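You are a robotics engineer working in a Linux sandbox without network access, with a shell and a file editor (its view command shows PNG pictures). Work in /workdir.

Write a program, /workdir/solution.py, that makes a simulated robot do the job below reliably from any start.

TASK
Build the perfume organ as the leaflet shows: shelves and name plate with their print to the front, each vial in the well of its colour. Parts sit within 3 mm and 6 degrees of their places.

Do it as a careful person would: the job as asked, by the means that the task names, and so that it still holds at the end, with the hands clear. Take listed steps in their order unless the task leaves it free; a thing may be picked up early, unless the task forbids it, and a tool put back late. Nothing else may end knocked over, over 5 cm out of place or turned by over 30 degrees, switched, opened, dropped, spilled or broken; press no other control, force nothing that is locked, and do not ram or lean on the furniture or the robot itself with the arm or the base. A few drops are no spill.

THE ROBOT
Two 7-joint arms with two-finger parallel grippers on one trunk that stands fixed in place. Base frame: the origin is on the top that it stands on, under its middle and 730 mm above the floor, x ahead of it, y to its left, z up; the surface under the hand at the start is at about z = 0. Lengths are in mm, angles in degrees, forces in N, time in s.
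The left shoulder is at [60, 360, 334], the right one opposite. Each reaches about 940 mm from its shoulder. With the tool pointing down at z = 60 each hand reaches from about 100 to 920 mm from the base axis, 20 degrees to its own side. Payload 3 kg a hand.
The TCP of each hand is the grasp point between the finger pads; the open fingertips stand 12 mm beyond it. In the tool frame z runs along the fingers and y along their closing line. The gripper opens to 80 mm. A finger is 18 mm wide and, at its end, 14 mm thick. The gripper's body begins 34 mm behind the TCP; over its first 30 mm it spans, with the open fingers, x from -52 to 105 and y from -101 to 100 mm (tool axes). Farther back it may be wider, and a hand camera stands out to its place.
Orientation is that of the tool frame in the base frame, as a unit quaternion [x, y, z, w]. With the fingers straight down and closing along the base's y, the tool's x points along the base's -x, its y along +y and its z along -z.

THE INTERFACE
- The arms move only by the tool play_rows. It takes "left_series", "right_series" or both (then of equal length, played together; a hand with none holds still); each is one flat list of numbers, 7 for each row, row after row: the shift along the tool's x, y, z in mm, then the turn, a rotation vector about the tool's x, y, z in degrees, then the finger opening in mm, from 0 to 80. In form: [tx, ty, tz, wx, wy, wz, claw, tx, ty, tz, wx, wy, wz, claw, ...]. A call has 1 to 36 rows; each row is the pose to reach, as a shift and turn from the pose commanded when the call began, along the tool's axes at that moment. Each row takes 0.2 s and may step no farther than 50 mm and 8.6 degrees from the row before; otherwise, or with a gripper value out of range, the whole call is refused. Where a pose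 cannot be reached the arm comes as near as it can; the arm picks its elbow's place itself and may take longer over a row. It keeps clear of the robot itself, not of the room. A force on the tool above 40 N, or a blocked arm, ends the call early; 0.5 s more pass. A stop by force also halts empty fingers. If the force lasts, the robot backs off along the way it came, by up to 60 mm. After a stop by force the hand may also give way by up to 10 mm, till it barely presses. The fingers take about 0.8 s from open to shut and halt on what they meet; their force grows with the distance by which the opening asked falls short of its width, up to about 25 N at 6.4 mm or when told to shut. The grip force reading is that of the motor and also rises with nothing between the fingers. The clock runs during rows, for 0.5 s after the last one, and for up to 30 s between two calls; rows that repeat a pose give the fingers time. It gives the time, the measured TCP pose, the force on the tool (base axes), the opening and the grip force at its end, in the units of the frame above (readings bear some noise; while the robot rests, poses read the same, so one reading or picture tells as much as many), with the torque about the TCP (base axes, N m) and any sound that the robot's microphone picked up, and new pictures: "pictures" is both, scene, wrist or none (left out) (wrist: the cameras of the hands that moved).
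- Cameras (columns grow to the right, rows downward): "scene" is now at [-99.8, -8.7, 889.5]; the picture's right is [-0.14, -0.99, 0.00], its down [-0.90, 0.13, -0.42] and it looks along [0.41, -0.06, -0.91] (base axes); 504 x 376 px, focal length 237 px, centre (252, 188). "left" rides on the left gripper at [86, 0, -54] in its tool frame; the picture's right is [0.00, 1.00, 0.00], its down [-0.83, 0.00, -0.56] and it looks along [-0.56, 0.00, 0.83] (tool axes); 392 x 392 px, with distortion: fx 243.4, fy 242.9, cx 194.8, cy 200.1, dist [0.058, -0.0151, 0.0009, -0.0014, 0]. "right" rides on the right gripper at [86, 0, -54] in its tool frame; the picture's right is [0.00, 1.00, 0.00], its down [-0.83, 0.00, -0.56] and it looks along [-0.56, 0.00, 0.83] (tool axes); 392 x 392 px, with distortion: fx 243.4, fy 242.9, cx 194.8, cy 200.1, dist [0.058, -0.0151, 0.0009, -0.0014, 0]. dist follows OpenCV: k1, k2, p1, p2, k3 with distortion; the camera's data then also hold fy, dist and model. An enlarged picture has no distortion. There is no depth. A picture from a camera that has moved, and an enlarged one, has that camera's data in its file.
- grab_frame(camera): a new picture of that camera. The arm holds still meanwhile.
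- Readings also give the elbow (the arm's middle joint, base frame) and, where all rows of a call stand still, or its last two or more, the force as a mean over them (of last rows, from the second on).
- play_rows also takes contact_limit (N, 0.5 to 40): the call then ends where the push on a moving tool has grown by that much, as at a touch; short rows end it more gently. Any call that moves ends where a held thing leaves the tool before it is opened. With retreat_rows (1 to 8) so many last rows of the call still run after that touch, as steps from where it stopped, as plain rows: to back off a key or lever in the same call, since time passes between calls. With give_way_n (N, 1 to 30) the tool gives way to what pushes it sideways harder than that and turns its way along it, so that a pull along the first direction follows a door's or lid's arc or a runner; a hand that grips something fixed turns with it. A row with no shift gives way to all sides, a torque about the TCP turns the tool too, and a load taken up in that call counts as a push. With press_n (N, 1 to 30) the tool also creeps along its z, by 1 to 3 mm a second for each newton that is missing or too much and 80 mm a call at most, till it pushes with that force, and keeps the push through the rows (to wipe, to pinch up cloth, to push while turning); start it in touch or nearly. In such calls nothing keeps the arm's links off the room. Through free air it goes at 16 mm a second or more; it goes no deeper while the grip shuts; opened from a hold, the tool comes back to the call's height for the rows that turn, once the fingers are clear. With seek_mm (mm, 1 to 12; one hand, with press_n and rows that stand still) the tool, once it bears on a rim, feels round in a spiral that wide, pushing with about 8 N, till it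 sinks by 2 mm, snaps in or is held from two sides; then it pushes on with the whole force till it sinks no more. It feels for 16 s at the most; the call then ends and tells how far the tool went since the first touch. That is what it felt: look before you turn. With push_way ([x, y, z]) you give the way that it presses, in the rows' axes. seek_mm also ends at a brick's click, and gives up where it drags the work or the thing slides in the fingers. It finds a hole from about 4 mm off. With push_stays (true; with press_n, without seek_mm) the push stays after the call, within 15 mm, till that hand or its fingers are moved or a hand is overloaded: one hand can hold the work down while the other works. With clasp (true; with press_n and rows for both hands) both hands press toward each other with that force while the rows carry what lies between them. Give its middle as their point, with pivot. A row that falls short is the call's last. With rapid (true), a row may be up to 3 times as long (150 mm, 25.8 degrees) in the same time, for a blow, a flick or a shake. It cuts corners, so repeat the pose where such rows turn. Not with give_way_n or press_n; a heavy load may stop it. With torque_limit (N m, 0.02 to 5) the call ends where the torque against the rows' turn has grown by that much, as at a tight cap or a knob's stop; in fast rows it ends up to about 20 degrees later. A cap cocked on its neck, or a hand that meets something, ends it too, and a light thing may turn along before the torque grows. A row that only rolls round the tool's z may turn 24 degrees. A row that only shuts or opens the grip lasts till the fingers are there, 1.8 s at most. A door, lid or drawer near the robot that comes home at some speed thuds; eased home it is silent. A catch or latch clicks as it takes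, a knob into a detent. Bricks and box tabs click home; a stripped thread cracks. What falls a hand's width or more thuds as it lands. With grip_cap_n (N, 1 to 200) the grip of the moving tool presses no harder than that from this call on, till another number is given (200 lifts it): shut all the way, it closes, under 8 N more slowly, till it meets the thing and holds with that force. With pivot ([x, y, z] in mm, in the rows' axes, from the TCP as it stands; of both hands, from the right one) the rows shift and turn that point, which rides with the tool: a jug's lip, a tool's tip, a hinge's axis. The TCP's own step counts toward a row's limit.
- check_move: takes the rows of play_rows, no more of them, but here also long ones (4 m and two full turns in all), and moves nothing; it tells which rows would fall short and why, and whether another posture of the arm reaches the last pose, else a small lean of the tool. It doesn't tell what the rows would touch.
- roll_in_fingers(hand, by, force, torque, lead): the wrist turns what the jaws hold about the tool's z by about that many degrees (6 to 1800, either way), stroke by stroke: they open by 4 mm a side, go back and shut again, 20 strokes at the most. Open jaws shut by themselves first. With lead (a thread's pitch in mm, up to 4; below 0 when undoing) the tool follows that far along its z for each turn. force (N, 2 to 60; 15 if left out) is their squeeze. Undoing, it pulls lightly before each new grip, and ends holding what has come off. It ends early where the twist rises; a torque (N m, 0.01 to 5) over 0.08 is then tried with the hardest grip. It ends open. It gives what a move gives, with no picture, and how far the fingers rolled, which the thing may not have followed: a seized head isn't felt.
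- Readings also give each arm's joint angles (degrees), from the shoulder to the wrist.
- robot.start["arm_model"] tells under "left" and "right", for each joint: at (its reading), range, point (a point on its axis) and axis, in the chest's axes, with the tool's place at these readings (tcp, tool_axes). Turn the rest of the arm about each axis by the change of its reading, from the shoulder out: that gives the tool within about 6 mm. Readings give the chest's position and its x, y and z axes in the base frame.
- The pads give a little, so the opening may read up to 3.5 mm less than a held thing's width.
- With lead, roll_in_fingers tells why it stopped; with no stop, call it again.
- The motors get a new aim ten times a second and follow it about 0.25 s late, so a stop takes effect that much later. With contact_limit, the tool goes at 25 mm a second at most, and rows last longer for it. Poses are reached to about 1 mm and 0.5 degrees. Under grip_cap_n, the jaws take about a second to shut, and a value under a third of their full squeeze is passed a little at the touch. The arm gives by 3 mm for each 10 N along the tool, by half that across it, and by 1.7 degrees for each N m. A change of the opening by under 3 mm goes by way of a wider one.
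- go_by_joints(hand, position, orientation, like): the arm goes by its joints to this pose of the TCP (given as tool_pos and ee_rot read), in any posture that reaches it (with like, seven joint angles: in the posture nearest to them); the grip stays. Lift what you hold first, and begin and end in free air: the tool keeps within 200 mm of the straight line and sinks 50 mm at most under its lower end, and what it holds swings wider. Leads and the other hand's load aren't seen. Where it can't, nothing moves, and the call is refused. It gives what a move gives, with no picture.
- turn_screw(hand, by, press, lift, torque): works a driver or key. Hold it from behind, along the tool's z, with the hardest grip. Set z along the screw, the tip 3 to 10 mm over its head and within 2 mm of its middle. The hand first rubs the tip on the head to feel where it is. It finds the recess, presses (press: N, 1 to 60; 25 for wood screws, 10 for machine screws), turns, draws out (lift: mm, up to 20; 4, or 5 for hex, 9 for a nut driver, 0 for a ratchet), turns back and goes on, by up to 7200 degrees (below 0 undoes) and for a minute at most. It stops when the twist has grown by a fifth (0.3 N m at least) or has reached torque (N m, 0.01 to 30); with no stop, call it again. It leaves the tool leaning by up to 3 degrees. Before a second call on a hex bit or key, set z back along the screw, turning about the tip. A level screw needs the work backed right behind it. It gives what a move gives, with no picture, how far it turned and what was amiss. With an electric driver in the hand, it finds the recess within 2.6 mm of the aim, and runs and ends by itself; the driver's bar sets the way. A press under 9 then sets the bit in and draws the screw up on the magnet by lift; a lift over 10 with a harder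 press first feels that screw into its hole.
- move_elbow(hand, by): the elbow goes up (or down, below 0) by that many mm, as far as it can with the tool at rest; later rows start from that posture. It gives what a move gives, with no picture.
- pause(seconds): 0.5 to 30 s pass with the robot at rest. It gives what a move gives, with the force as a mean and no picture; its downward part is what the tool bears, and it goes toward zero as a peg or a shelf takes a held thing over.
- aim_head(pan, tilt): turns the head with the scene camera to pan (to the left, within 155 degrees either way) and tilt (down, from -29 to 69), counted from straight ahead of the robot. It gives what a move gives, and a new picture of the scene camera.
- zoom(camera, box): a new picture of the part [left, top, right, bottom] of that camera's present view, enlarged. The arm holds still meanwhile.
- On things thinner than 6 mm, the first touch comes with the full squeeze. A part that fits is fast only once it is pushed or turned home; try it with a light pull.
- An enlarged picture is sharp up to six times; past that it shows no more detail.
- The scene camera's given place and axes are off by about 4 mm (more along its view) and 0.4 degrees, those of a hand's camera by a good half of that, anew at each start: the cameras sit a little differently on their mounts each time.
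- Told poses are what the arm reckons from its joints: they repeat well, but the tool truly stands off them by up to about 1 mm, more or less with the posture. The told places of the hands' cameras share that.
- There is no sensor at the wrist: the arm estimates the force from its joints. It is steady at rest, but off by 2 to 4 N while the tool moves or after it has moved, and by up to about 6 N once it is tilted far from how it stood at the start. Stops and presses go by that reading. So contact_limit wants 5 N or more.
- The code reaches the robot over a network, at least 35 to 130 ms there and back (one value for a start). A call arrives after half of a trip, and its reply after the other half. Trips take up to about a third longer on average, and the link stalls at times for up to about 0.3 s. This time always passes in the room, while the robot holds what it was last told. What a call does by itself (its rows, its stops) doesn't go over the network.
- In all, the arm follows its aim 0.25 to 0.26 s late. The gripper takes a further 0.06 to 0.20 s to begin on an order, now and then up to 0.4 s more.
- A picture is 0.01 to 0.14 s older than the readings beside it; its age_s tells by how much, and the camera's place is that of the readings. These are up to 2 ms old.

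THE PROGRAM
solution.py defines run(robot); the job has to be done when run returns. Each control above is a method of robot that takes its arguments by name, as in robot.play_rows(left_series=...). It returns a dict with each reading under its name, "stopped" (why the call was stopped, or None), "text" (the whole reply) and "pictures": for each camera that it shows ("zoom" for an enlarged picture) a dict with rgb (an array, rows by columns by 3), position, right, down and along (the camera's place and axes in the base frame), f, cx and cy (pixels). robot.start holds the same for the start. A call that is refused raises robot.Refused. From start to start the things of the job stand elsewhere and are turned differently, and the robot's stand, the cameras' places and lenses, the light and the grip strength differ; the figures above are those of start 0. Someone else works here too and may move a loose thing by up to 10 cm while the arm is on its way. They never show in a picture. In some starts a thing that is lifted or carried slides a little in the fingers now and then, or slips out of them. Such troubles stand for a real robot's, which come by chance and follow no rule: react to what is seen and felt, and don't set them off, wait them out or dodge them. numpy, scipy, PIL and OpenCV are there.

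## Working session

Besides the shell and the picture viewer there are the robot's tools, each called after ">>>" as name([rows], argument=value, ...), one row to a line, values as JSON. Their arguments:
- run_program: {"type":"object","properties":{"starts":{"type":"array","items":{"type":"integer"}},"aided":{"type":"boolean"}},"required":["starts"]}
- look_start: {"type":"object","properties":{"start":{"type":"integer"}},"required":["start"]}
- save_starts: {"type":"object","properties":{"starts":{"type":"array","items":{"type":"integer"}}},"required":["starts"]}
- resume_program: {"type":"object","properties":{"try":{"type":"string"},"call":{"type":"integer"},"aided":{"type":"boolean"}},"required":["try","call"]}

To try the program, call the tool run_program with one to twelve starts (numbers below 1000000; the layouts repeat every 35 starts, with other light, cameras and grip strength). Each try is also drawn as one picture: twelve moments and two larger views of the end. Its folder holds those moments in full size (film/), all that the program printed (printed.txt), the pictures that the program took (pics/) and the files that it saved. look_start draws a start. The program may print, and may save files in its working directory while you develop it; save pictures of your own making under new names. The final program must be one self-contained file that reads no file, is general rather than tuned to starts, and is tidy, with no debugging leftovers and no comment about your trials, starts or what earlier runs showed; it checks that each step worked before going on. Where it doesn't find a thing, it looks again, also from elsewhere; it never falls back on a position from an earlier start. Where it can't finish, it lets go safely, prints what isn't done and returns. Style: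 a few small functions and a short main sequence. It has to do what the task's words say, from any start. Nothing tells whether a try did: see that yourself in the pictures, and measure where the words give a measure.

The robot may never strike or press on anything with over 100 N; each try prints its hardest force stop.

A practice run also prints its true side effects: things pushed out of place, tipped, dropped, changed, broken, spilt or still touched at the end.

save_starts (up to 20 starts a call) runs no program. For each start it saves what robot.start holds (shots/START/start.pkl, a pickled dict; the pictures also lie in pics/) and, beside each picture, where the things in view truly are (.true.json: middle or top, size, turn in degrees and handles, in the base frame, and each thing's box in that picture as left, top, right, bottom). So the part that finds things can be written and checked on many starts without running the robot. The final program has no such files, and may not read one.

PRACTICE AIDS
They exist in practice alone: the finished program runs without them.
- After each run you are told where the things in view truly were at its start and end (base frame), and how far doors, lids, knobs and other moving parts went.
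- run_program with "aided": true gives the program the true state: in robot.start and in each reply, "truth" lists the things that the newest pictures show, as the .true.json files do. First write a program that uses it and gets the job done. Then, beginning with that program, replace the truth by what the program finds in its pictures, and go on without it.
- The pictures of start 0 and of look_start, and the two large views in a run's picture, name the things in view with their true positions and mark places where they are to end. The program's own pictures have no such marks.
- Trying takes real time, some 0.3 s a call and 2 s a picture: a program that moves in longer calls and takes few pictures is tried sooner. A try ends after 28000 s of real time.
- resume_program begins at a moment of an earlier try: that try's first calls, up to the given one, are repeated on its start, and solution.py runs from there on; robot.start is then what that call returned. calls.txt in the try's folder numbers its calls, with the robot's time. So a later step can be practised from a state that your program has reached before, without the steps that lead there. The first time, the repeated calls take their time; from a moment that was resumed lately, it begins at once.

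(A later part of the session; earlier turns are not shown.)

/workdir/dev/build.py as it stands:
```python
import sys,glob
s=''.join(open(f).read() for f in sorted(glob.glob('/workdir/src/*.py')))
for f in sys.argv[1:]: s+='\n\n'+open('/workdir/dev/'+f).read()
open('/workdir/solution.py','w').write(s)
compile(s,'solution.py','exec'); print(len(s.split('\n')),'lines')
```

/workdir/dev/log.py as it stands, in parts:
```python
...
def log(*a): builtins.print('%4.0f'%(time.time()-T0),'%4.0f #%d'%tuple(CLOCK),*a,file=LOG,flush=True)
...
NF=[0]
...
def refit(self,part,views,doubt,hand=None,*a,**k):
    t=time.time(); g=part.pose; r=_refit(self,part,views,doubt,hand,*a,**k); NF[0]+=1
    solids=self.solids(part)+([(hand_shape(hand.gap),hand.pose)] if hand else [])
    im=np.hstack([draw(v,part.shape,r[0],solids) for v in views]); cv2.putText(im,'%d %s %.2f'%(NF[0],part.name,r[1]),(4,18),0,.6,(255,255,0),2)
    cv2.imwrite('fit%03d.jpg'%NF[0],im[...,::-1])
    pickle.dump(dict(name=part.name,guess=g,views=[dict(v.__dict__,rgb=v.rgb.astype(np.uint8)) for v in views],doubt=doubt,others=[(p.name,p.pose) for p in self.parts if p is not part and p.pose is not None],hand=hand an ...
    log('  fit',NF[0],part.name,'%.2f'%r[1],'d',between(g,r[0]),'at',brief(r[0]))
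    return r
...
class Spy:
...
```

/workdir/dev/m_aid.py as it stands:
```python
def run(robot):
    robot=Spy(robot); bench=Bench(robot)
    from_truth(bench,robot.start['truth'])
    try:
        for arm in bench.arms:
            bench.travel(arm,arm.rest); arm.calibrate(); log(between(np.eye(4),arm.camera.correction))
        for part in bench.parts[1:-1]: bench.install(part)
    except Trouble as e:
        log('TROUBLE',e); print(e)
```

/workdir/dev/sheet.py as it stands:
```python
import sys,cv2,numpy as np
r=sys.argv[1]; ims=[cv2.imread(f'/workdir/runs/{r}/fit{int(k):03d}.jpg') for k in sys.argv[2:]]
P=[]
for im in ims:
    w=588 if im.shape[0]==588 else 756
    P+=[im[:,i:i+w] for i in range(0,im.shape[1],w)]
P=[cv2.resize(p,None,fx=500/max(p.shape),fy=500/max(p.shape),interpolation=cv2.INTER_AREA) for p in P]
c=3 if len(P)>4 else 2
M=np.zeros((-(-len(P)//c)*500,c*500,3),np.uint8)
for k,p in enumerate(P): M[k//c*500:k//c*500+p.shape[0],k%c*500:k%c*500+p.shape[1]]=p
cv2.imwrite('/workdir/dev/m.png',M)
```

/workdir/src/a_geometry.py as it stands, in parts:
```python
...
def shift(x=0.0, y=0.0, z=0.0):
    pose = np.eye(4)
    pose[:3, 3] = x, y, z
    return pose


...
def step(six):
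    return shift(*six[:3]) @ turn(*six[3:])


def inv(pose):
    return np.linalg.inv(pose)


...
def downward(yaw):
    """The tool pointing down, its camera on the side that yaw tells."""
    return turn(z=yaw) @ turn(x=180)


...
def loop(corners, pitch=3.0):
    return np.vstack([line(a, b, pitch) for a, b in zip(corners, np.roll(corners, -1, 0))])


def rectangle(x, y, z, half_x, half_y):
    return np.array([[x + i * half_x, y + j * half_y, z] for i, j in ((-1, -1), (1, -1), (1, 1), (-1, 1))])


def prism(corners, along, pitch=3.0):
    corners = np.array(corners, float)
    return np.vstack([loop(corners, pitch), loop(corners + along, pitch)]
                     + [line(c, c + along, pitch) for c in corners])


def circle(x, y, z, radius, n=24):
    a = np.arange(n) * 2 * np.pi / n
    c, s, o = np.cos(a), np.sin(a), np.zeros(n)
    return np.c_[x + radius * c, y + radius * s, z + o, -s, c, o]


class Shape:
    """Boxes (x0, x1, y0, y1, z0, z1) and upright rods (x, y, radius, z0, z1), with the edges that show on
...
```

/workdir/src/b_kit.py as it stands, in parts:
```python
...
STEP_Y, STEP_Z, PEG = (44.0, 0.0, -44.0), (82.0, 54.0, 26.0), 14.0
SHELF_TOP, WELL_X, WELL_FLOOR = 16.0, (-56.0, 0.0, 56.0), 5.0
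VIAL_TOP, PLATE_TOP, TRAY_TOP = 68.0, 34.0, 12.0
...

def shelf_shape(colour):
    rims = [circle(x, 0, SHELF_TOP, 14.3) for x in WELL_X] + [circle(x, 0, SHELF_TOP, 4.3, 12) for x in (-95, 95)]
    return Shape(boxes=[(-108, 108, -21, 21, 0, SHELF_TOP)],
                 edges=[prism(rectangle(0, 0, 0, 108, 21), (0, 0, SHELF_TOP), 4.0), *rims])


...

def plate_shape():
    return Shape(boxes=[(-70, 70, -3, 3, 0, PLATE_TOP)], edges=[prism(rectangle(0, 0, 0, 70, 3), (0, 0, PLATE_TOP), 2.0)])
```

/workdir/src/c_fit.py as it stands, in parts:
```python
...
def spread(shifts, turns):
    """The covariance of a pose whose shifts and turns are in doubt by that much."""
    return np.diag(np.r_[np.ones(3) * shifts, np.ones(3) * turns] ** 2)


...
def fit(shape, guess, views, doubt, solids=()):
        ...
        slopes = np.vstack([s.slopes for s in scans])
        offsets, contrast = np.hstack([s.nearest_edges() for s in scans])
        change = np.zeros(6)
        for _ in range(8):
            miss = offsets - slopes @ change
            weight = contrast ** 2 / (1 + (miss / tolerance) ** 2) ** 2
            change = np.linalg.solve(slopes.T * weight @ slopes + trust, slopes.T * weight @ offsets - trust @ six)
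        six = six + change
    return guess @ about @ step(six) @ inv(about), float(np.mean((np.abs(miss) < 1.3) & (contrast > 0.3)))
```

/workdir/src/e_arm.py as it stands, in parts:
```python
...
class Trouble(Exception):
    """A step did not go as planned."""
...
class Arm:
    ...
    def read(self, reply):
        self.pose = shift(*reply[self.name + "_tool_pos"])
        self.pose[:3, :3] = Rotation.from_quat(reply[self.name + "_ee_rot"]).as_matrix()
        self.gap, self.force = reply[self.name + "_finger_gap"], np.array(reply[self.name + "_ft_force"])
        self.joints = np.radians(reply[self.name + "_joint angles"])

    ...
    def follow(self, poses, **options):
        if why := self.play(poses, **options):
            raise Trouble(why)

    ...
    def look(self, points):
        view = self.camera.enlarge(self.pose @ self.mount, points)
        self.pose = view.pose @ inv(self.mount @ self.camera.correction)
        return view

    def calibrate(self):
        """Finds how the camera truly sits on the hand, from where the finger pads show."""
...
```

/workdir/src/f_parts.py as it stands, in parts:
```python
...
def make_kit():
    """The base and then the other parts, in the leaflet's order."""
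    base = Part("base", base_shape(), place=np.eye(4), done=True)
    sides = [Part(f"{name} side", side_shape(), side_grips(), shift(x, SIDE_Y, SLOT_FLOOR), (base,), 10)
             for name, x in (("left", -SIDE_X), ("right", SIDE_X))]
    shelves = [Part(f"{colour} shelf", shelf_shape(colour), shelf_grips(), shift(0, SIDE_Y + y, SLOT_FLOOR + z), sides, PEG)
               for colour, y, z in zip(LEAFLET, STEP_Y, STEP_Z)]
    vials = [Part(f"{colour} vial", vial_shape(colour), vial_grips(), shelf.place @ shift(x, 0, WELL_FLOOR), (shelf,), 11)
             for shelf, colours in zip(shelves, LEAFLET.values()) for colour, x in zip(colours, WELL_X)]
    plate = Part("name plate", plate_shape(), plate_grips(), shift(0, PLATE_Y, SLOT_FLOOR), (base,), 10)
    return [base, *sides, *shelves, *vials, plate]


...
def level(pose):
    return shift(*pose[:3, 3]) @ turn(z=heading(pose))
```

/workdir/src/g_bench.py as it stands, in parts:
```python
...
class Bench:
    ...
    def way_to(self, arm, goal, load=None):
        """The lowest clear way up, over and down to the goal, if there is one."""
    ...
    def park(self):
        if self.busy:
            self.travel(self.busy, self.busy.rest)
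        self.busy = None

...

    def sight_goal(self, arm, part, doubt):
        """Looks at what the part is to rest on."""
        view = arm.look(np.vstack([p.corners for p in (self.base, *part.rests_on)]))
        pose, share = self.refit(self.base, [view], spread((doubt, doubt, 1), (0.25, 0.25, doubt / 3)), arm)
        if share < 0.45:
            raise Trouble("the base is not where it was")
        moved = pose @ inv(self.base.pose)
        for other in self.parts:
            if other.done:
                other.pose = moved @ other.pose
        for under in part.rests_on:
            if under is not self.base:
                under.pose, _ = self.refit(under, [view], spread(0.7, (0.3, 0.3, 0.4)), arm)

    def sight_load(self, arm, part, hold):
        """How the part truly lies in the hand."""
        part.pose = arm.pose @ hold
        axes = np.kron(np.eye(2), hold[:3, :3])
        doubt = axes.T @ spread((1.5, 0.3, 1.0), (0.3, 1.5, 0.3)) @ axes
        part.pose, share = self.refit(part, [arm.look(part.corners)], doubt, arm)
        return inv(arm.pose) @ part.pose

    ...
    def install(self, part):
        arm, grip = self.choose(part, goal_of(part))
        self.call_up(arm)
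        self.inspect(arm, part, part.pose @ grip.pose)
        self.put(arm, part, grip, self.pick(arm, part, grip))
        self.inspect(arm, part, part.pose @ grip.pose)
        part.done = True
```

View /workdir/dev/m.png

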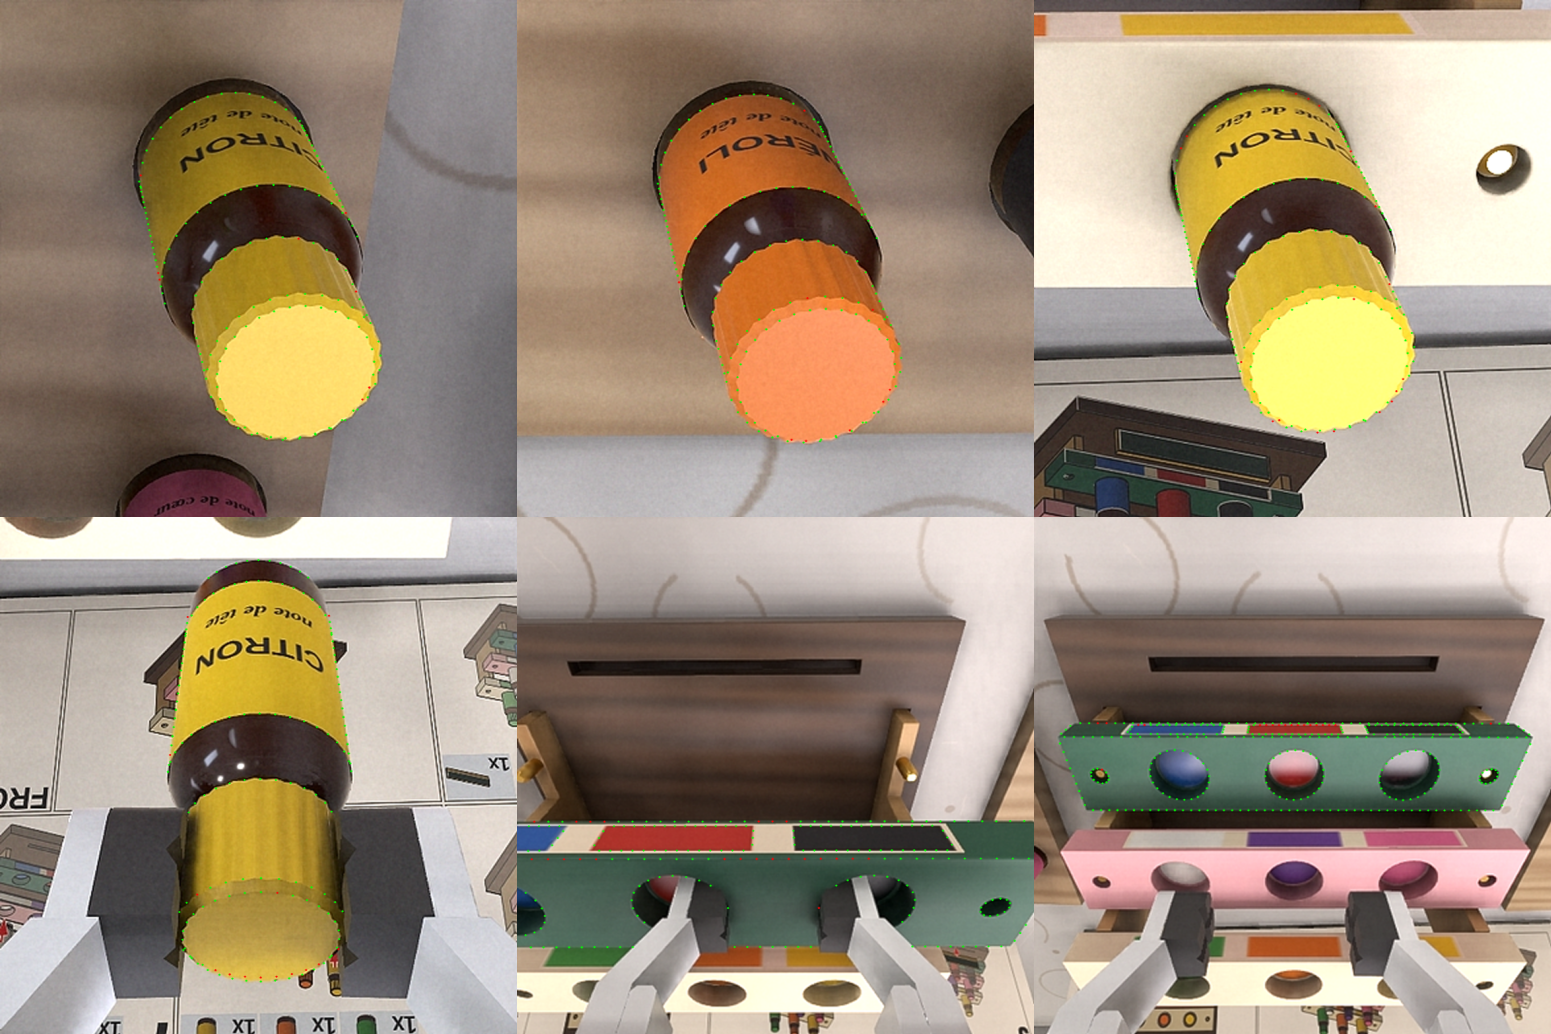

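```bash
cd /workdir && python3 - <<'E'
s=open('src/b_kit.py').read()
s=s.replace("(-56.0, 0.0, 56.0), 5.0","(-56.0, 0.0, 56.0), 6.0")
a=s.index('def shelf_shape'); b=s.index('def plate_shape')
s=s[:a]+'''def upright(x, y, z, half_x, half_z):
    return rectangle(x, z, y, half_x, half_z)[:, [0, 2, 1]]


def shelf_shape(colour):
    rims = [circle(x, 0, SHELF_TOP, 14.3) for x in WELL_X] + [circle(x, 0, SHELF_TOP, 4.25, 12) for x in (-95, 95)]
    patches = [loop(upright(x, -21, 7.85, 22.1, 5.1), 4.0) for x in WELL_X]
    return Shape(boxes=[(-108, 108, -21, 21, 0.5, SHELF_TOP)],
                 edges=[prism(rectangle(0, 0, 0.5, 108, 21), (0, 0, SHELF_TOP - 0.5), 4.0), *rims, *patches])


def vial_shape(colour):
    rings = ((1.2, 13.35), (9, 13.7), (43, 13.7), (52.2, 10.55), (67, 10.55), (VIAL_TOP, 9.5))
    return Shape(rods=[(0, 0, 13.7, 1, 44), (0, 0, 10.55, 52.2, 67)], edges=[circle(0, 0, z, r, 32) for z, r in rings])


'''+s[b:]
open('src/b_kit.py','w').write(s)
s=open('src/c_fit.py').read()
s=s.replace('''    return guess @ about @ step(six) @ inv(about), float(np.mean((np.abs(miss) < 1.3) & (contrast > 0.3)))''',
'''    close = np.abs(miss) < 1.0 + 0.25 * np.mean([s.scale for s in scans])
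    return guess @ about @ step(six) @ inv(about), float(np.mean(close & (contrast > 0.3)))''')
open('src/c_fit.py','w').write(s)
s=open('src/f_parts.py').read()
s=s.replace("(shelf,), 11)","(shelf,), 10)")
open('src/f_parts.py','w').write(s)
s=open('src/g_bench.py').read()
a=s.index('    def sight_goal'); b=s.index('    def sight_load')
s=s[:a]+'''    def sight_goal(self, arm, part, doubt):
        """Looks at what the part is to rest on."""
        anchor = part.rests_on[0] if len(part.rests_on) == 1 else self.base
        view = arm.look(anchor.corners)
        before = anchor.pose = level(anchor.pose)
        pose, share = self.refit(anchor, [view], spread((doubt, doubt, 1), (0.25, 0.25, doubt / 3)), arm)
        if share < 0.45:
            raise Trouble(f"the {anchor.name} is not where it was")
        for other in self.parts:
            if other.done:
                other.pose = level(pose) @ inv(before) @ other.pose
        anchor.pose = pose
        for under in part.rests_on:
            if under is not anchor:
                under.pose, _ = self.refit(under, [view], spread(0.7, (0.3, 0.3, 0.4)), arm)

'''+s[b:]
open('src/g_bench.py','w').write(s)
s=open('dev/m_aid.py').read()
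s=s.replace("        for part in bench.parts[1:-1]: bench.install(part)\n","        for part in bench.parts[1:-1]: bench.install(part)\n        bench.park()\n        log('END',{p.name:p.pose.round(4).tolist() for p in bench.parts})\n")
open('dev/m_aid.py','w').write(s)
E
python3 dev/build.py log.py m_aid.py
```

```text
831 lines
```

>>> run_program(starts=[0,1], aided=true)

```text
start 0: the program ran to its end; ended at 499 s after 439 calls; force stops 0; side effects: none; picture: runs/018_start0/film.png
truly, at the start (base frame, mm): organ base middle [382.0, -19.0, 8.0], turned -92.0 degrees; stepped side middle [353.0, -359.0, 52.0], turned -95.0 degrees; stepped side middle [349.0, -404.0, 52.0], turned -95.0 degrees; green organ shelf middle [184.0, 194.0, 8.0], turned -91.0 degrees; black essence vial middle [433.0, -262.0, 43.0], turned -95.0 degrees; red essence vial middle [294.0, -195.0, 43.0], turned -95.0 degrees; blue essence vial middle [357.0, -311.0, 43.0], turned -95.0 degrees; pink organ shelf middle [377.0, 257.0, 20.0], turned -82.0 degrees; pink essence vial middle [438.0, -207.0, 43.0], turned -95.0 degrees; purple essence vial middle [285.0, -305.0, 43.0], turned -95.0 degrees; white essence vial middle [361.0, -256.0, 43.0], turned -95.0 degrees; cream organ shelf middle [275.0, 278.0, 20.0], turned -90.0 degrees; yellow essence vial middle [366.0, -201.0, 43.0], turned -95.0 degrees; orange essence vial middle [428.0, -317.0, 43.0], turned -95.0 degrees; green essence vial middle [290.0, -250.0, 43.0], turned -95.0 degrees; name plate middle [485.0, 280.0, 21.0], turned -90.0 degrees
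truly, at the end (base frame, mm): organ base middle [383.0, -19.0, 8.0], turned -92.0 degrees; stepped side middle [397.0, -114.0, 54.0], turned -92.0 degrees; green organ shelf middle [356.0, -18.0, 40.0], turned -91.0 degrees; black essence vial middle [357.0, 38.0, 72.0], turned -92.0 degrees; red essence vial middle [357.0, -18.0, 72.0], turned -92.0 degrees; blue essence vial middle [355.0, -73.0, 72.0], turned -91.0 degrees; pink organ shelf middle [400.0, -19.0, 68.0], turned -92.0 degrees; pink essence vial middle [402.0, 37.0, 100.0], turned -92.0 degrees; purple essence vial middle [401.0, -19.0, 100.0], turned -91.0 degrees; white essence vial middle [399.0, -75.0, 100.0], turned -91.0 degrees; cream organ shelf middle [444.0, -20.0, 96.0], turned -92.0 degrees; yellow essence vial middle [447.0, 36.0, 128.0], turned -92.0 degrees; orange essence vial middle [444.0, -20.0, 128.0], turned -92.0 degrees; green essence vial middle [442.0, -76.0, 128.0], turned -92.0 degrees; name plate middle [485.0, 280.0, 21.0], turned -90.0 degrees

start 1: the program ran to its end; ended at 498 s after 434 calls; force stops 0; side effects: none; picture: runs/018_start1/film.png
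truly, at the start (base frame, mm): organ base middle [375.0, -14.0, 8.0], turned -91.0 degrees; stepped side middle [364.0, -360.0, 52.0], turned -88.0 degrees; stepped side middle [366.0, -406.0, 52.0], turned -88.0 degrees; green organ shelf middle [345.0, 284.0, 20.0], turned -88.0 degrees; black essence vial middle [432.0, -254.0, 43.0], turned -88.0 degrees; red essence vial middle [286.0, -205.0, 43.0], turned -88.0 degrees; blue essence vial middle [362.0, -312.0, 43.0], turned -88.0 degrees; pink organ shelf middle [415.0, 287.0, 20.0], turned -88.0 degrees; pink essence vial middle [430.0, -199.0, 43.0], turned -88.0 degrees; purple essence vial middle [290.0, -315.0, 43.0], turned -88.0 degrees; white essence vial middle [360.0, -257.0, 43.0], turned -88.0 degrees; cream organ shelf middle [246.0, 306.0, 20.0], turned 92.0 degrees; yellow essence vial middle [358.0, -202.0, 43.0], turned -88.0 degrees; orange essence vial middle [434.0, -309.0, 43.0], turned -88.0 degrees; green essence vial middle [288.0, -260.0, 43.0], turned -88.0 degrees; name plate middle [485.0, 290.0, 21.0], turned -88.0 degrees
truly, at the end (base frame, mm): organ base middle [375.0, -14.0, 8.0], turned -91.0 degrees; stepped side middle [390.0, -110.0, 54.0], turned -91.0 degrees; green organ shelf middle [347.0, -14.0, 40.0], turned -91.0 degrees; black essence vial middle [348.0, 41.0, 72.0], turned -90.0 degrees; red essence vial middle [347.0, -14.0, 72.0], turned -90.0 degrees; blue essence vial middle [346.0, -71.0, 72.0], turned -90.0 degrees; pink organ shelf middle [392.0, -15.0, 68.0], turned -91.0 degrees; pink essence vial middle [393.0, 40.0, 100.0], turned -90.0 degrees; purple essence vial middle [392.0, -15.0, 100.0], turned -90.0 degrees; white essence vial middle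 [391.0, -72.0, 100.0], turned -81.0 degrees; cream organ shelf middle [436.0, -15.0, 96.0], turned -91.0 degrees; yellow essence vial middle [437.0, 41.0, 128.0], turned -90.0 degrees; orange essence vial middle [436.0, -15.0, 128.0], turned -91.0 degrees; green essence vial middle [436.0, -72.0, 128.0], turned -90.0 degrees; name plate middle [485.0, 290.0, 21.0], turned -88.0 degrees
```

```bash
cd /workdir; cat > dev/sum.sh <<'E'
# short summary of a run's log
grep -v "END" /workdir/runs/$1/log.txt | awk '/install|TROUBLE|survey|NOTE/ {print} /fit [0-9]+/ {for(i=1;i<=NF;i++) if($i=="d"&&$(i-1)<0.6) print} /stopped|thud|click/ && !/touch/ {print} /contact_limit.: 5/ {n++; if(n==4) print "   pecks", $0} /put /{n=0}' | cut -c1-${2:-170}
E
for r in 018_start0 018_start1; do echo $r; sh dev/sum.sh $r; done
```

```text
018_start0
  14   13 #8 install left side
  81   57 #34 install right side
 146   98 #59 install cream shelf
 212  144 #85 install rose shelf
 245  164 #99   fit 27 right side 0.00 d [ 0. -0.  0. -0.  0. -0.] at [ 397.6 -114.2    5.5  -91.5    0.2]
 264  176 #108 install teal shelf
 289  193 #122   fit 36 right side 0.00 d [ 0.  0.  0. -0.  0. -0.] at [ 397.6 -114.     5.3  -91.6    0.2]
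 309  206 #131 install yellow vial
 358  247 #156 install orange vial
 401  281 #180 install green vial
 442  310 #203 install pink vial
 485  340 #226 install purple vial
 535  369 #249 install white vial
 584  401 #273 install black vial
 638  435 #297 install red vial
 685  464 #320 install blue vial
018_start1
  14   12 #8 install left side
  83   58 #34 install right side
 159  107 #62 install cream shelf
 219  144 #86 install rose shelf
 252  163 #100   fit 27 right side 0.00 d [ 0.  0.  0. -0.  0. -0.] at [ 389.1 -109.7    7.2  -90.8    0.4]
 270  175 #109 install teal shelf
 296  193 #123   fit 36 right side 0.00 d [ 0.  0.  0. -0.  0. -0.] at [ 388.4 -109.7    6.5  -90.9    0.3]
 314  206 #132 install yellow vial
 365  249 #157 install orange vial
 405  280 #180 install green vial
 443  310 #203 install pink vial
 491  340 #226 install purple vial
 543  371 #249 install white vial
 590  401 #272 install black vial
 640  432 #295 install red vial
 686  462 #318 install blue vial
```

```bash
cd /workdir && cat >> dev/log.py <<'E'
def restore(bench,poses,done):
    for p in bench.parts:
        p.pose=np.array(poses[p.name]); p.done=p.name in done or p is bench.base
E
python3 - <<'E'
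l=[x for x in open('/workdir/runs/018_start0/log.txt') if 'END' in x][0]
open('/workdir/dev/st0.py','w').write('POSES='+l.split('END',1)[1].strip()+'\n')
E
cat > dev/m_pl.py <<'E'
def run(robot):
    print(list(robot.start['pictures']))
    robot=Spy(robot)
    for n in ('left','right'):
        if n not in robot.start['pictures']: robot.start['pictures'][n]=robot.grab_frame(camera=n)['pictures'][n]
    bench=Bench(robot); restore(bench,POSES,[p.name for p in bench.parts[:-1]])
    arm=bench.arms[1]; arm.calibrate(); part=bench.parts[-1]; bench.busy=arm
    V=[]
    for yaw,x,y,z in((-90,0,20,100),(90,0,-20,100),(0,40,-35,100),(180,-40,35,100)):
        w=bench.way_to(arm,part.pose@shift(x,y,z)@downward(yaw))
        if w: arm.follow(w); V.append(arm.look(part.corners))
    part.pose,s=bench.refit(part,V,spread(2,1),arm)
E
python3 dev/build.py log.py st0.py m_pl.py
```

```text
838 lines
```

>>> resume_program(try="018_start0", call=439, aided=true)

```text
start 0: the program ran to its end; ended at 520 s after 16 calls; force stops 0; side effects: none; picture: runs/019_start0/film.png
truly, at the start (base frame, mm): organ base middle [382.0, -19.0, 8.0], turned -92.0 degrees; stepped side middle [353.0, -359.0, 52.0], turned -95.0 degrees; stepped side middle [349.0, -404.0, 52.0], turned -95.0 degrees; green organ shelf middle [184.0, 194.0, 8.0], turned -91.0 degrees; black essence vial middle [433.0, -262.0, 43.0], turned -95.0 degrees; red essence vial middle [294.0, -195.0, 43.0], turned -95.0 degrees; blue essence vial middle [357.0, -311.0, 43.0], turned -95.0 degrees; pink organ shelf middle [377.0, 257.0, 20.0], turned -82.0 degrees; pink essence vial middle [438.0, -207.0, 43.0], turned -95.0 degrees; purple essence vial middle [285.0, -305.0, 43.0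], turned -95.0 degrees; white essence vial middle [361.0, -256.0, 43.0], turned -95.0 degrees; cream organ shelf middle [275.0, 278.0, 20.0], turned -90.0 degrees; yellow essence vial middle [366.0, -201.0, 43.0], turned -95.0 degrees; orange essence vial middle [428.0, -317.0, 43.0], turned -95.0 degrees; green essence vial middle [290.0, -250.0, 43.0], turned -95.0 degrees; name plate middle [485.0, 280.0, 21.0], turned -90.0 degrees
truly, at the end (base frame, mm): organ base middle [383.0, -19.0, 8.0], turned -92.0 degrees; green organ shelf middle [356.0, -18.0, 40.0], turned -91.0 degrees; black essence vial middle [357.0, 38.0, 72.0], turned -92.0 degrees; red essence vial middle [357.0, -18.0, 72.0], turned -92.0 degrees; blue essence vial middle [355.0, -73.0, 72.0], turned -91.0 degrees; pink organ shelf middle [400.0, -19.0, 68.0], turned -92.0 degrees; pink essence vial middle [402.0, 37.0, 100.0], turned -92.0 degrees; purple essence vial middle [401.0, -19.0, 100.0], turned -91.0 degrees; white essence vial middle [399.0, -75.0, 100.0], turned -91.0 degrees; cream organ shelf middle [444.0, -20.0, 96.0], turned -92.0 degrees; yellow essence vial middle [447.0, 36.0, 128.0], turned -92.0 degrees; orange essence vial middle [444.0, -20.0, 128.0], turned -92.0 degrees; green essence vial middle [442.0, -76.0, 128.0], turned -92.0 degrees; name plate middle [485.0, 280.0, 21.0], turned -90.0 degrees; shelf board middle [377.0, 279.0, 6.0], turned -90.0 degrees; organ leaflet middle [637.0, 1.0, 133.0], turned -90.0 degrees
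[]
```

```bash
cd /workdir; ls runs | tail -2; cat runs/019*/log.txt | cut -c1-200; python3 dev/sheet.py 019_start0 1
```

```text
018_start1
019_start0
 682  500 #3     r 2  [221.9, -801.0, 417.1] gap 70.0 F [0.6, 1.0, 0.4]  err [-0.2 -0.1  0. ]
 692  510 #7     r 6  [505.7, 279.3, 103.6] gap 70.0 F [0.5, 0.9, 0.9]  err [ 0.7 -0.7 -0.4]
 698  516 #10     r 4  [464.7, 279.7, 103.2] gap 70.0 F [0.3, 1.4, -0.4]  err [-0.3 -0.3 -0.8]
 702  520 #12     r 13  [450.2, 240.0, 104.8] gap 70.0 F [1.2, 0.9, 0.8]  err [0.2 0.  0.8]
 705  520 #13   fit 1 name plate 0.91 d [-1.09  2.06  0.33  0.49 -0.02  0.63] at [487.1 281.1   4.3 -89.4   0.5]
```

View /workdir/dev/m.png

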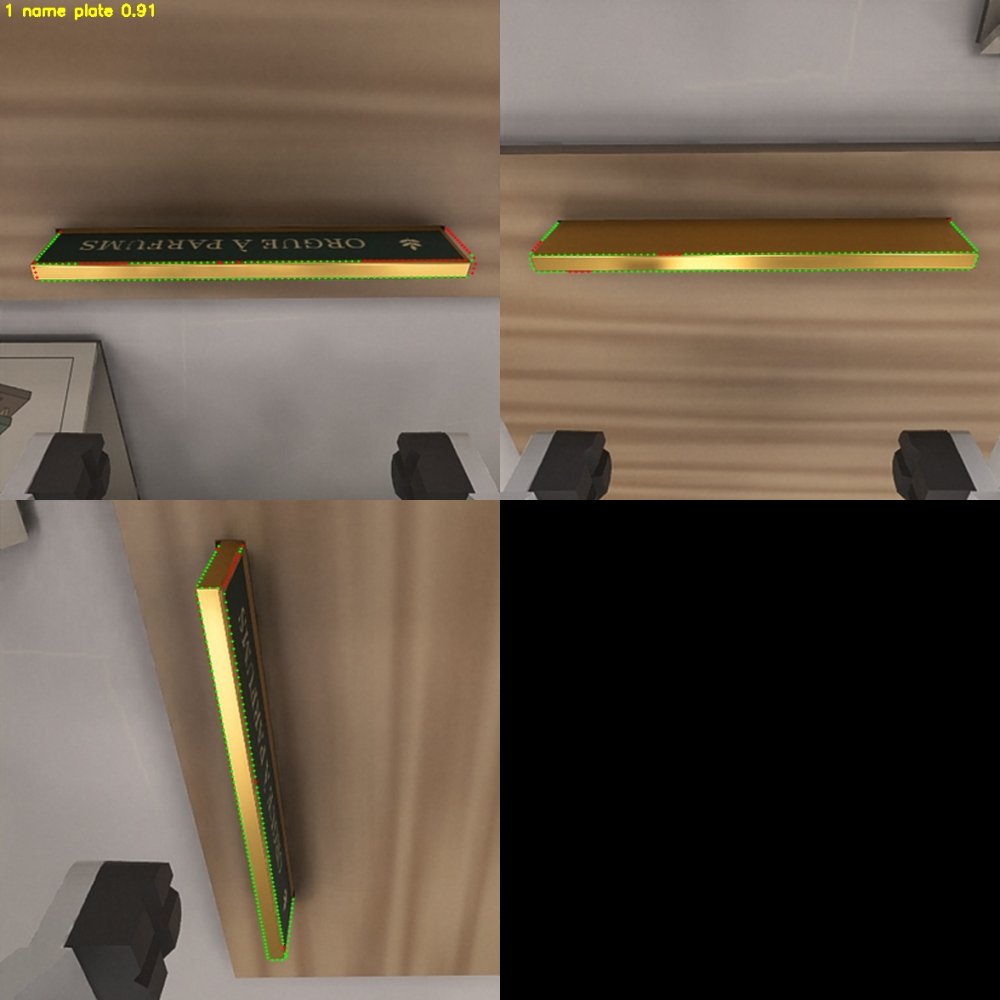

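```bash
cd /workdir; wc -l src/*.py dev/*.py; cat src/a_geometry.py src/b_kit.py
```

```text
  160 src/a_geometry.py
   46 src/b_kit.py
  147 src/c_fit.py
  156 src/e_arm.py
   76 src/f_parts.py
  172 src/g_bench.py
   30 dev/base.py
    5 dev/build.py
   25 dev/kin.py
   36 dev/lib.py
   61 dev/log.py
   11 dev/m_aid.py
   22 dev/m_cal.py
   12 dev/m_pl.py
   13 dev/mont.py
   37 dev/rect.py
   27 dev/refine.py
   11 dev/sheet.py
    1 dev/st0.py
   15 dev/t1.py
    8 dev/t2.py
    9 dev/t3.py
   29 dev/t4.py
   51 dev/t5.py
    9 dev/t6.py
   16 dev/t7.py
   19 dev/t8.py
   24 dev/t9.py
   17 dev/x.py
 1245 total
"""Builds the perfume organ in the order of its leaflet.

Every part is a small solid model. It is found in the head camera's pictures by colour and outline, fitted
to the edges in a hand camera's pictures, carried to its place, and looked at again once it is let go.
Poses are 4 x 4 matrices; lengths are in mm and angles in degrees.
"""
import itertools
from dataclasses import dataclass
from functools import cached_property, lru_cache

import cv2
import numpy as np
from scipy.ndimage import gaussian_filter1d, maximum_filter1d
from scipy.spatial.transform import Rotation


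# ---------------------------------------------------------------- poses

def shift(x=0.0, y=0.0, z=0.0):
    pose = np.eye(4)
    pose[:3, 3] = x, y, z
    return pose


def turn(x=0.0, y=0.0, z=0.0):
    pose = np.eye(4)
    pose[:3, :3] = Rotation.from_rotvec([x, y, z], degrees=True).as_matrix()
    return pose


def step(six):
    return shift(*six[:3]) @ turn(*six[3:])


def inv(pose):
    return np.linalg.inv(pose)


def between(a, b):
    """The shift and rotation vector that lead from pose a to pose b, in a's axes."""
    d = inv(a) @ b
    return np.r_[d[:3, 3], Rotation.from_matrix(d[:3, :3]).as_rotvec(degrees=True)]


def carry(pose, points):
    return points @ pose[:3, :3].T + pose[:3, 3]


def norm(v):
    return np.linalg.norm(v, axis=-1)


def unit(v):
    return v / np.maximum(norm(v), 1e-9)[..., None]


def heading(pose):
    return np.degrees(np.arctan2(pose[1, 0], pose[0, 0]))


def wrap(angle):
    return (angle + 180) % 360 - 180


def downward(yaw):
    """The tool pointing down, its camera on the side that yaw tells."""
    return turn(z=yaw) @ turn(x=180)


def straight(a, b, pitch=30.0, twist=7.0):
    """The poses on the straight way from a to b, a left out."""
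    six = between(a, b)
    n = int(max(norm(six[:3]) / pitch, norm(six[3:]) / twist) + 0.999)
    return [a @ step(six * k / n) for k in range(1, n + 1)]


# ---------------------------------------------------------------- solids

def line(a, b, pitch=3.0):
    """Edge samples along a line: rows of point and direction."""
    a, b = np.array(a, float), np.array(b, float)
    n = max(2, int(norm(b - a) / pitch))
    share = (np.arange(n)[:, None] + 0.75) / (n + 0.5)
    return np.hstack([a + share * (b - a), np.tile(unit(b - a), (n, 1))])


def loop(corners, pitch=3.0):
    return np.vstack([line(a, b, pitch) for a, b in zip(corners, np.roll(corners, -1, 0))])


def rectangle(x, y, z, half_x, half_y):
    return np.array([[x + i * half_x, y + j * half_y, z] for i, j in ((-1, -1), (1, -1), (1, 1), (-1, 1))])


def prism(corners, along, pitch=3.0):
    corners = np.array(corners, float)
    return np.vstack([loop(corners, pitch), loop(corners + along, pitch)]
                     + [line(c, c + along, pitch) for c in corners])


def circle(x, y, z, radius, n=24):
    a = np.arange(n) * 2 * np.pi / n
    c, s, o = np.cos(a), np.sin(a), np.zeros(n)
    return np.c_[x + radius * c, y + radius * s, z + o, -s, c, o]


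class Shape:
    """Boxes (x0, x1, y0, y1, z0, z1) and upright rods (x, y, radius, z0, z1), with the edges that show on
    them and spots (point, normal, colour, weight) that tell their colours."""

    def __init__(self, boxes=(), rods=(), edges=(), spots=()):
        self.boxes = np.array(boxes, float).reshape(-1, 3, 2)
        self.rods = np.array(rods, float).reshape(-1, 5)
        self.edges = np.vstack([np.zeros((0, 6)), *edges])
        self.spots = spots
        around = [[[x - r, x + r], [y - r, y + r], [z0, z1]] for x, y, r, z0, z1 in self.rods]
        self.blocks = np.vstack([self.boxes, np.reshape(around, (-1, 3, 2))])
        self.corners = np.array([c for b in self.blocks for c in itertools.product(*b)])
        self.middle = (self.corners.min(0) + self.corners.max(0)) / 2

    @cached_property
    def wire(self):
        """Points along the edges of the solid's boxes and round its rods."""
        cages = [prism(rectangle(*b[:2].mean(1), b[2, 0], *np.ptp(b[:2], axis=1) / 2), (0, 0, np.ptp(b[2])), 6.0)
                 for b in self.boxes]
        rings = [circle(x, y, z, r, 16) for x, y, r, z0, z1 in self.rods for z in np.linspace(z0, z1, 4)]
        return np.vstack(cages + rings)[:, :3]

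    def distance(self, points):
        """How far points lie outside the solid; below zero inside."""
        x, y, z = np.moveaxis(points, -1, 0)
        d = np.full(x.shape, np.inf)
        for (x0, x1), (y0, y1), (z0, z1) in self.boxes:
            d = np.minimum(d, np.max([x0 - x, x - x1, y0 - y, y - y1, z0 - z, z - z1], 0))
        for x0, y0, r, z0, z1 in self.rods:
            d = np.minimum(d, np.max([np.hypot(x - x0, y - y0) - r, z0 - z, z - z1], 0))
        return d

    def outline(self, eye):
        """The edges, with the flanks of the rods as they show from the eye."""
        flanks = []
        for x, y, r, z0, z1 in self.rods:
            way = np.arctan2(eye[1] - y, eye[0] - x)
            half = np.arccos(min(1.0, r / np.hypot(eye[0] - x, eye[1] - y)))
            for a in (way - half, way + half):
                foot = x + r * np.cos(a), y + r * np.sin(a)
                flanks.append(line((*foot, z0 + 1), (*foot, z1 - 1), 2.0))
        return np.vstack([self.edges, *flanks])


def clearance(shape, pose, solids, enough=30.0):
    """The least gap between a solid and the other solids (shape, pose)."""
    least, box = enough, carry(pose, shape.corners)
    for other, place in solids:
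        other_box = carry(place, other.corners)
        if max(*(box.min(0) - other_box.max(0)), *(other_box.min(0) - box.max(0))) < least:
            seen_from_other = inv(place) @ pose
            least = min(least, other.distance(carry(seen_from_other, shape.wire)).min(),
                        shape.distance(carry(inv(seen_from_other), other.wire)).min())
    return least


# ---------------------------------------------------------------- the kit
# A part's frame: the origin under its middle, x to the right as seen from the front, y to the back, z up.

BASE_TOP, SLOT_FLOOR, SIDE_X, SIDE_Y, PLATE_Y = 16.0, 6.0, 95.0, 16.0, -72.0
STEP_Y, STEP_Z, PEG = (44.0, 0.0, -44.0), (82.0, 54.0, 26.0), 14.0
SHELF_TOP, WELL_X, WELL_FLOOR = 16.0, (-56.0, 0.0, 56.0), 6.0
VIAL_TOP, PLATE_TOP, TRAY_TOP = 68.0, 34.0, 12.0
LEAFLET = {"cream": ("yellow", "orange", "green"), "rose": ("pink", "purple", "white"),
           "teal": ("black", "red", "blue")}
UP, FRONT = (0, 0, 1), (0, -1, 0)


def base_shape():
    slots = [rectangle(x, SIDE_Y, BASE_TOP, 4.5, 66.45) for x in (-SIDE_X, SIDE_X)]
    slots.append(rectangle(0, PLATE_Y, BASE_TOP, 70.45, 3.45))
    return Shape(boxes=[(-115, 115, -92, 92, 0, BASE_TOP)],
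                 edges=[prism(rectangle(0, 0, 0, 114.9, 91.9), (0, 0, BASE_TOP), 5.0), *map(loop, slots)])


def side_shape():
    profile = [(-4, -66, 0), (-4, 66, 0)] + [(-4, y + d, z) for y, z in zip(STEP_Y, STEP_Z) for d in (22, -22)]
    edges = prism(profile, (8, 0, 0), 2.5)
    return Shape(boxes=[(-4, 4, y - 22, 66, 0, z) for y, z in zip(STEP_Y, STEP_Z)],
                 rods=[(0, y, 3.5, z, z + PEG - 2.5) for y, z in zip(STEP_Y, STEP_Z)], edges=[edges])


def upright(x, y, z, half_x, half_z):
    return rectangle(x, z, y, half_x, half_z)[:, [0, 2, 1]]


def shelf_shape(colour):
    rims = [circle(x, 0, SHELF_TOP, 14.3) for x in WELL_X] + [circle(x, 0, SHELF_TOP, 4.25, 12) for x in (-95, 95)]
    patches = [loop(upright(x, -21, 7.85, 22.1, 5.1), 4.0) for x in WELL_X]
    return Shape(boxes=[(-108, 108, -21, 21, 0.5, SHELF_TOP)],
                 edges=[prism(rectangle(0, 0, 0.5, 108, 21), (0, 0, SHELF_TOP - 0.5), 4.0), *rims, *patches])


def vial_shape(colour):
    rings = ((1.2, 13.35), (9, 13.7), (43, 13.7), (52.2, 10.55), (67, 10.55), (VIAL_TOP, 9.5))
    return Shape(rods=[(0, 0, 13.7, 1, 44), (0, 0, 10.55, 52.2, 67)], edges=[circle(0, 0, z, r, 32) for z, r in rings])


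def plate_shape():
    return Shape(boxes=[(-70, 70, -3, 3, 0, PLATE_TOP)], edges=[prism(rectangle(0, 0, 0, 70, 3), (0, 0, PLATE_TOP), 2.0)])
```

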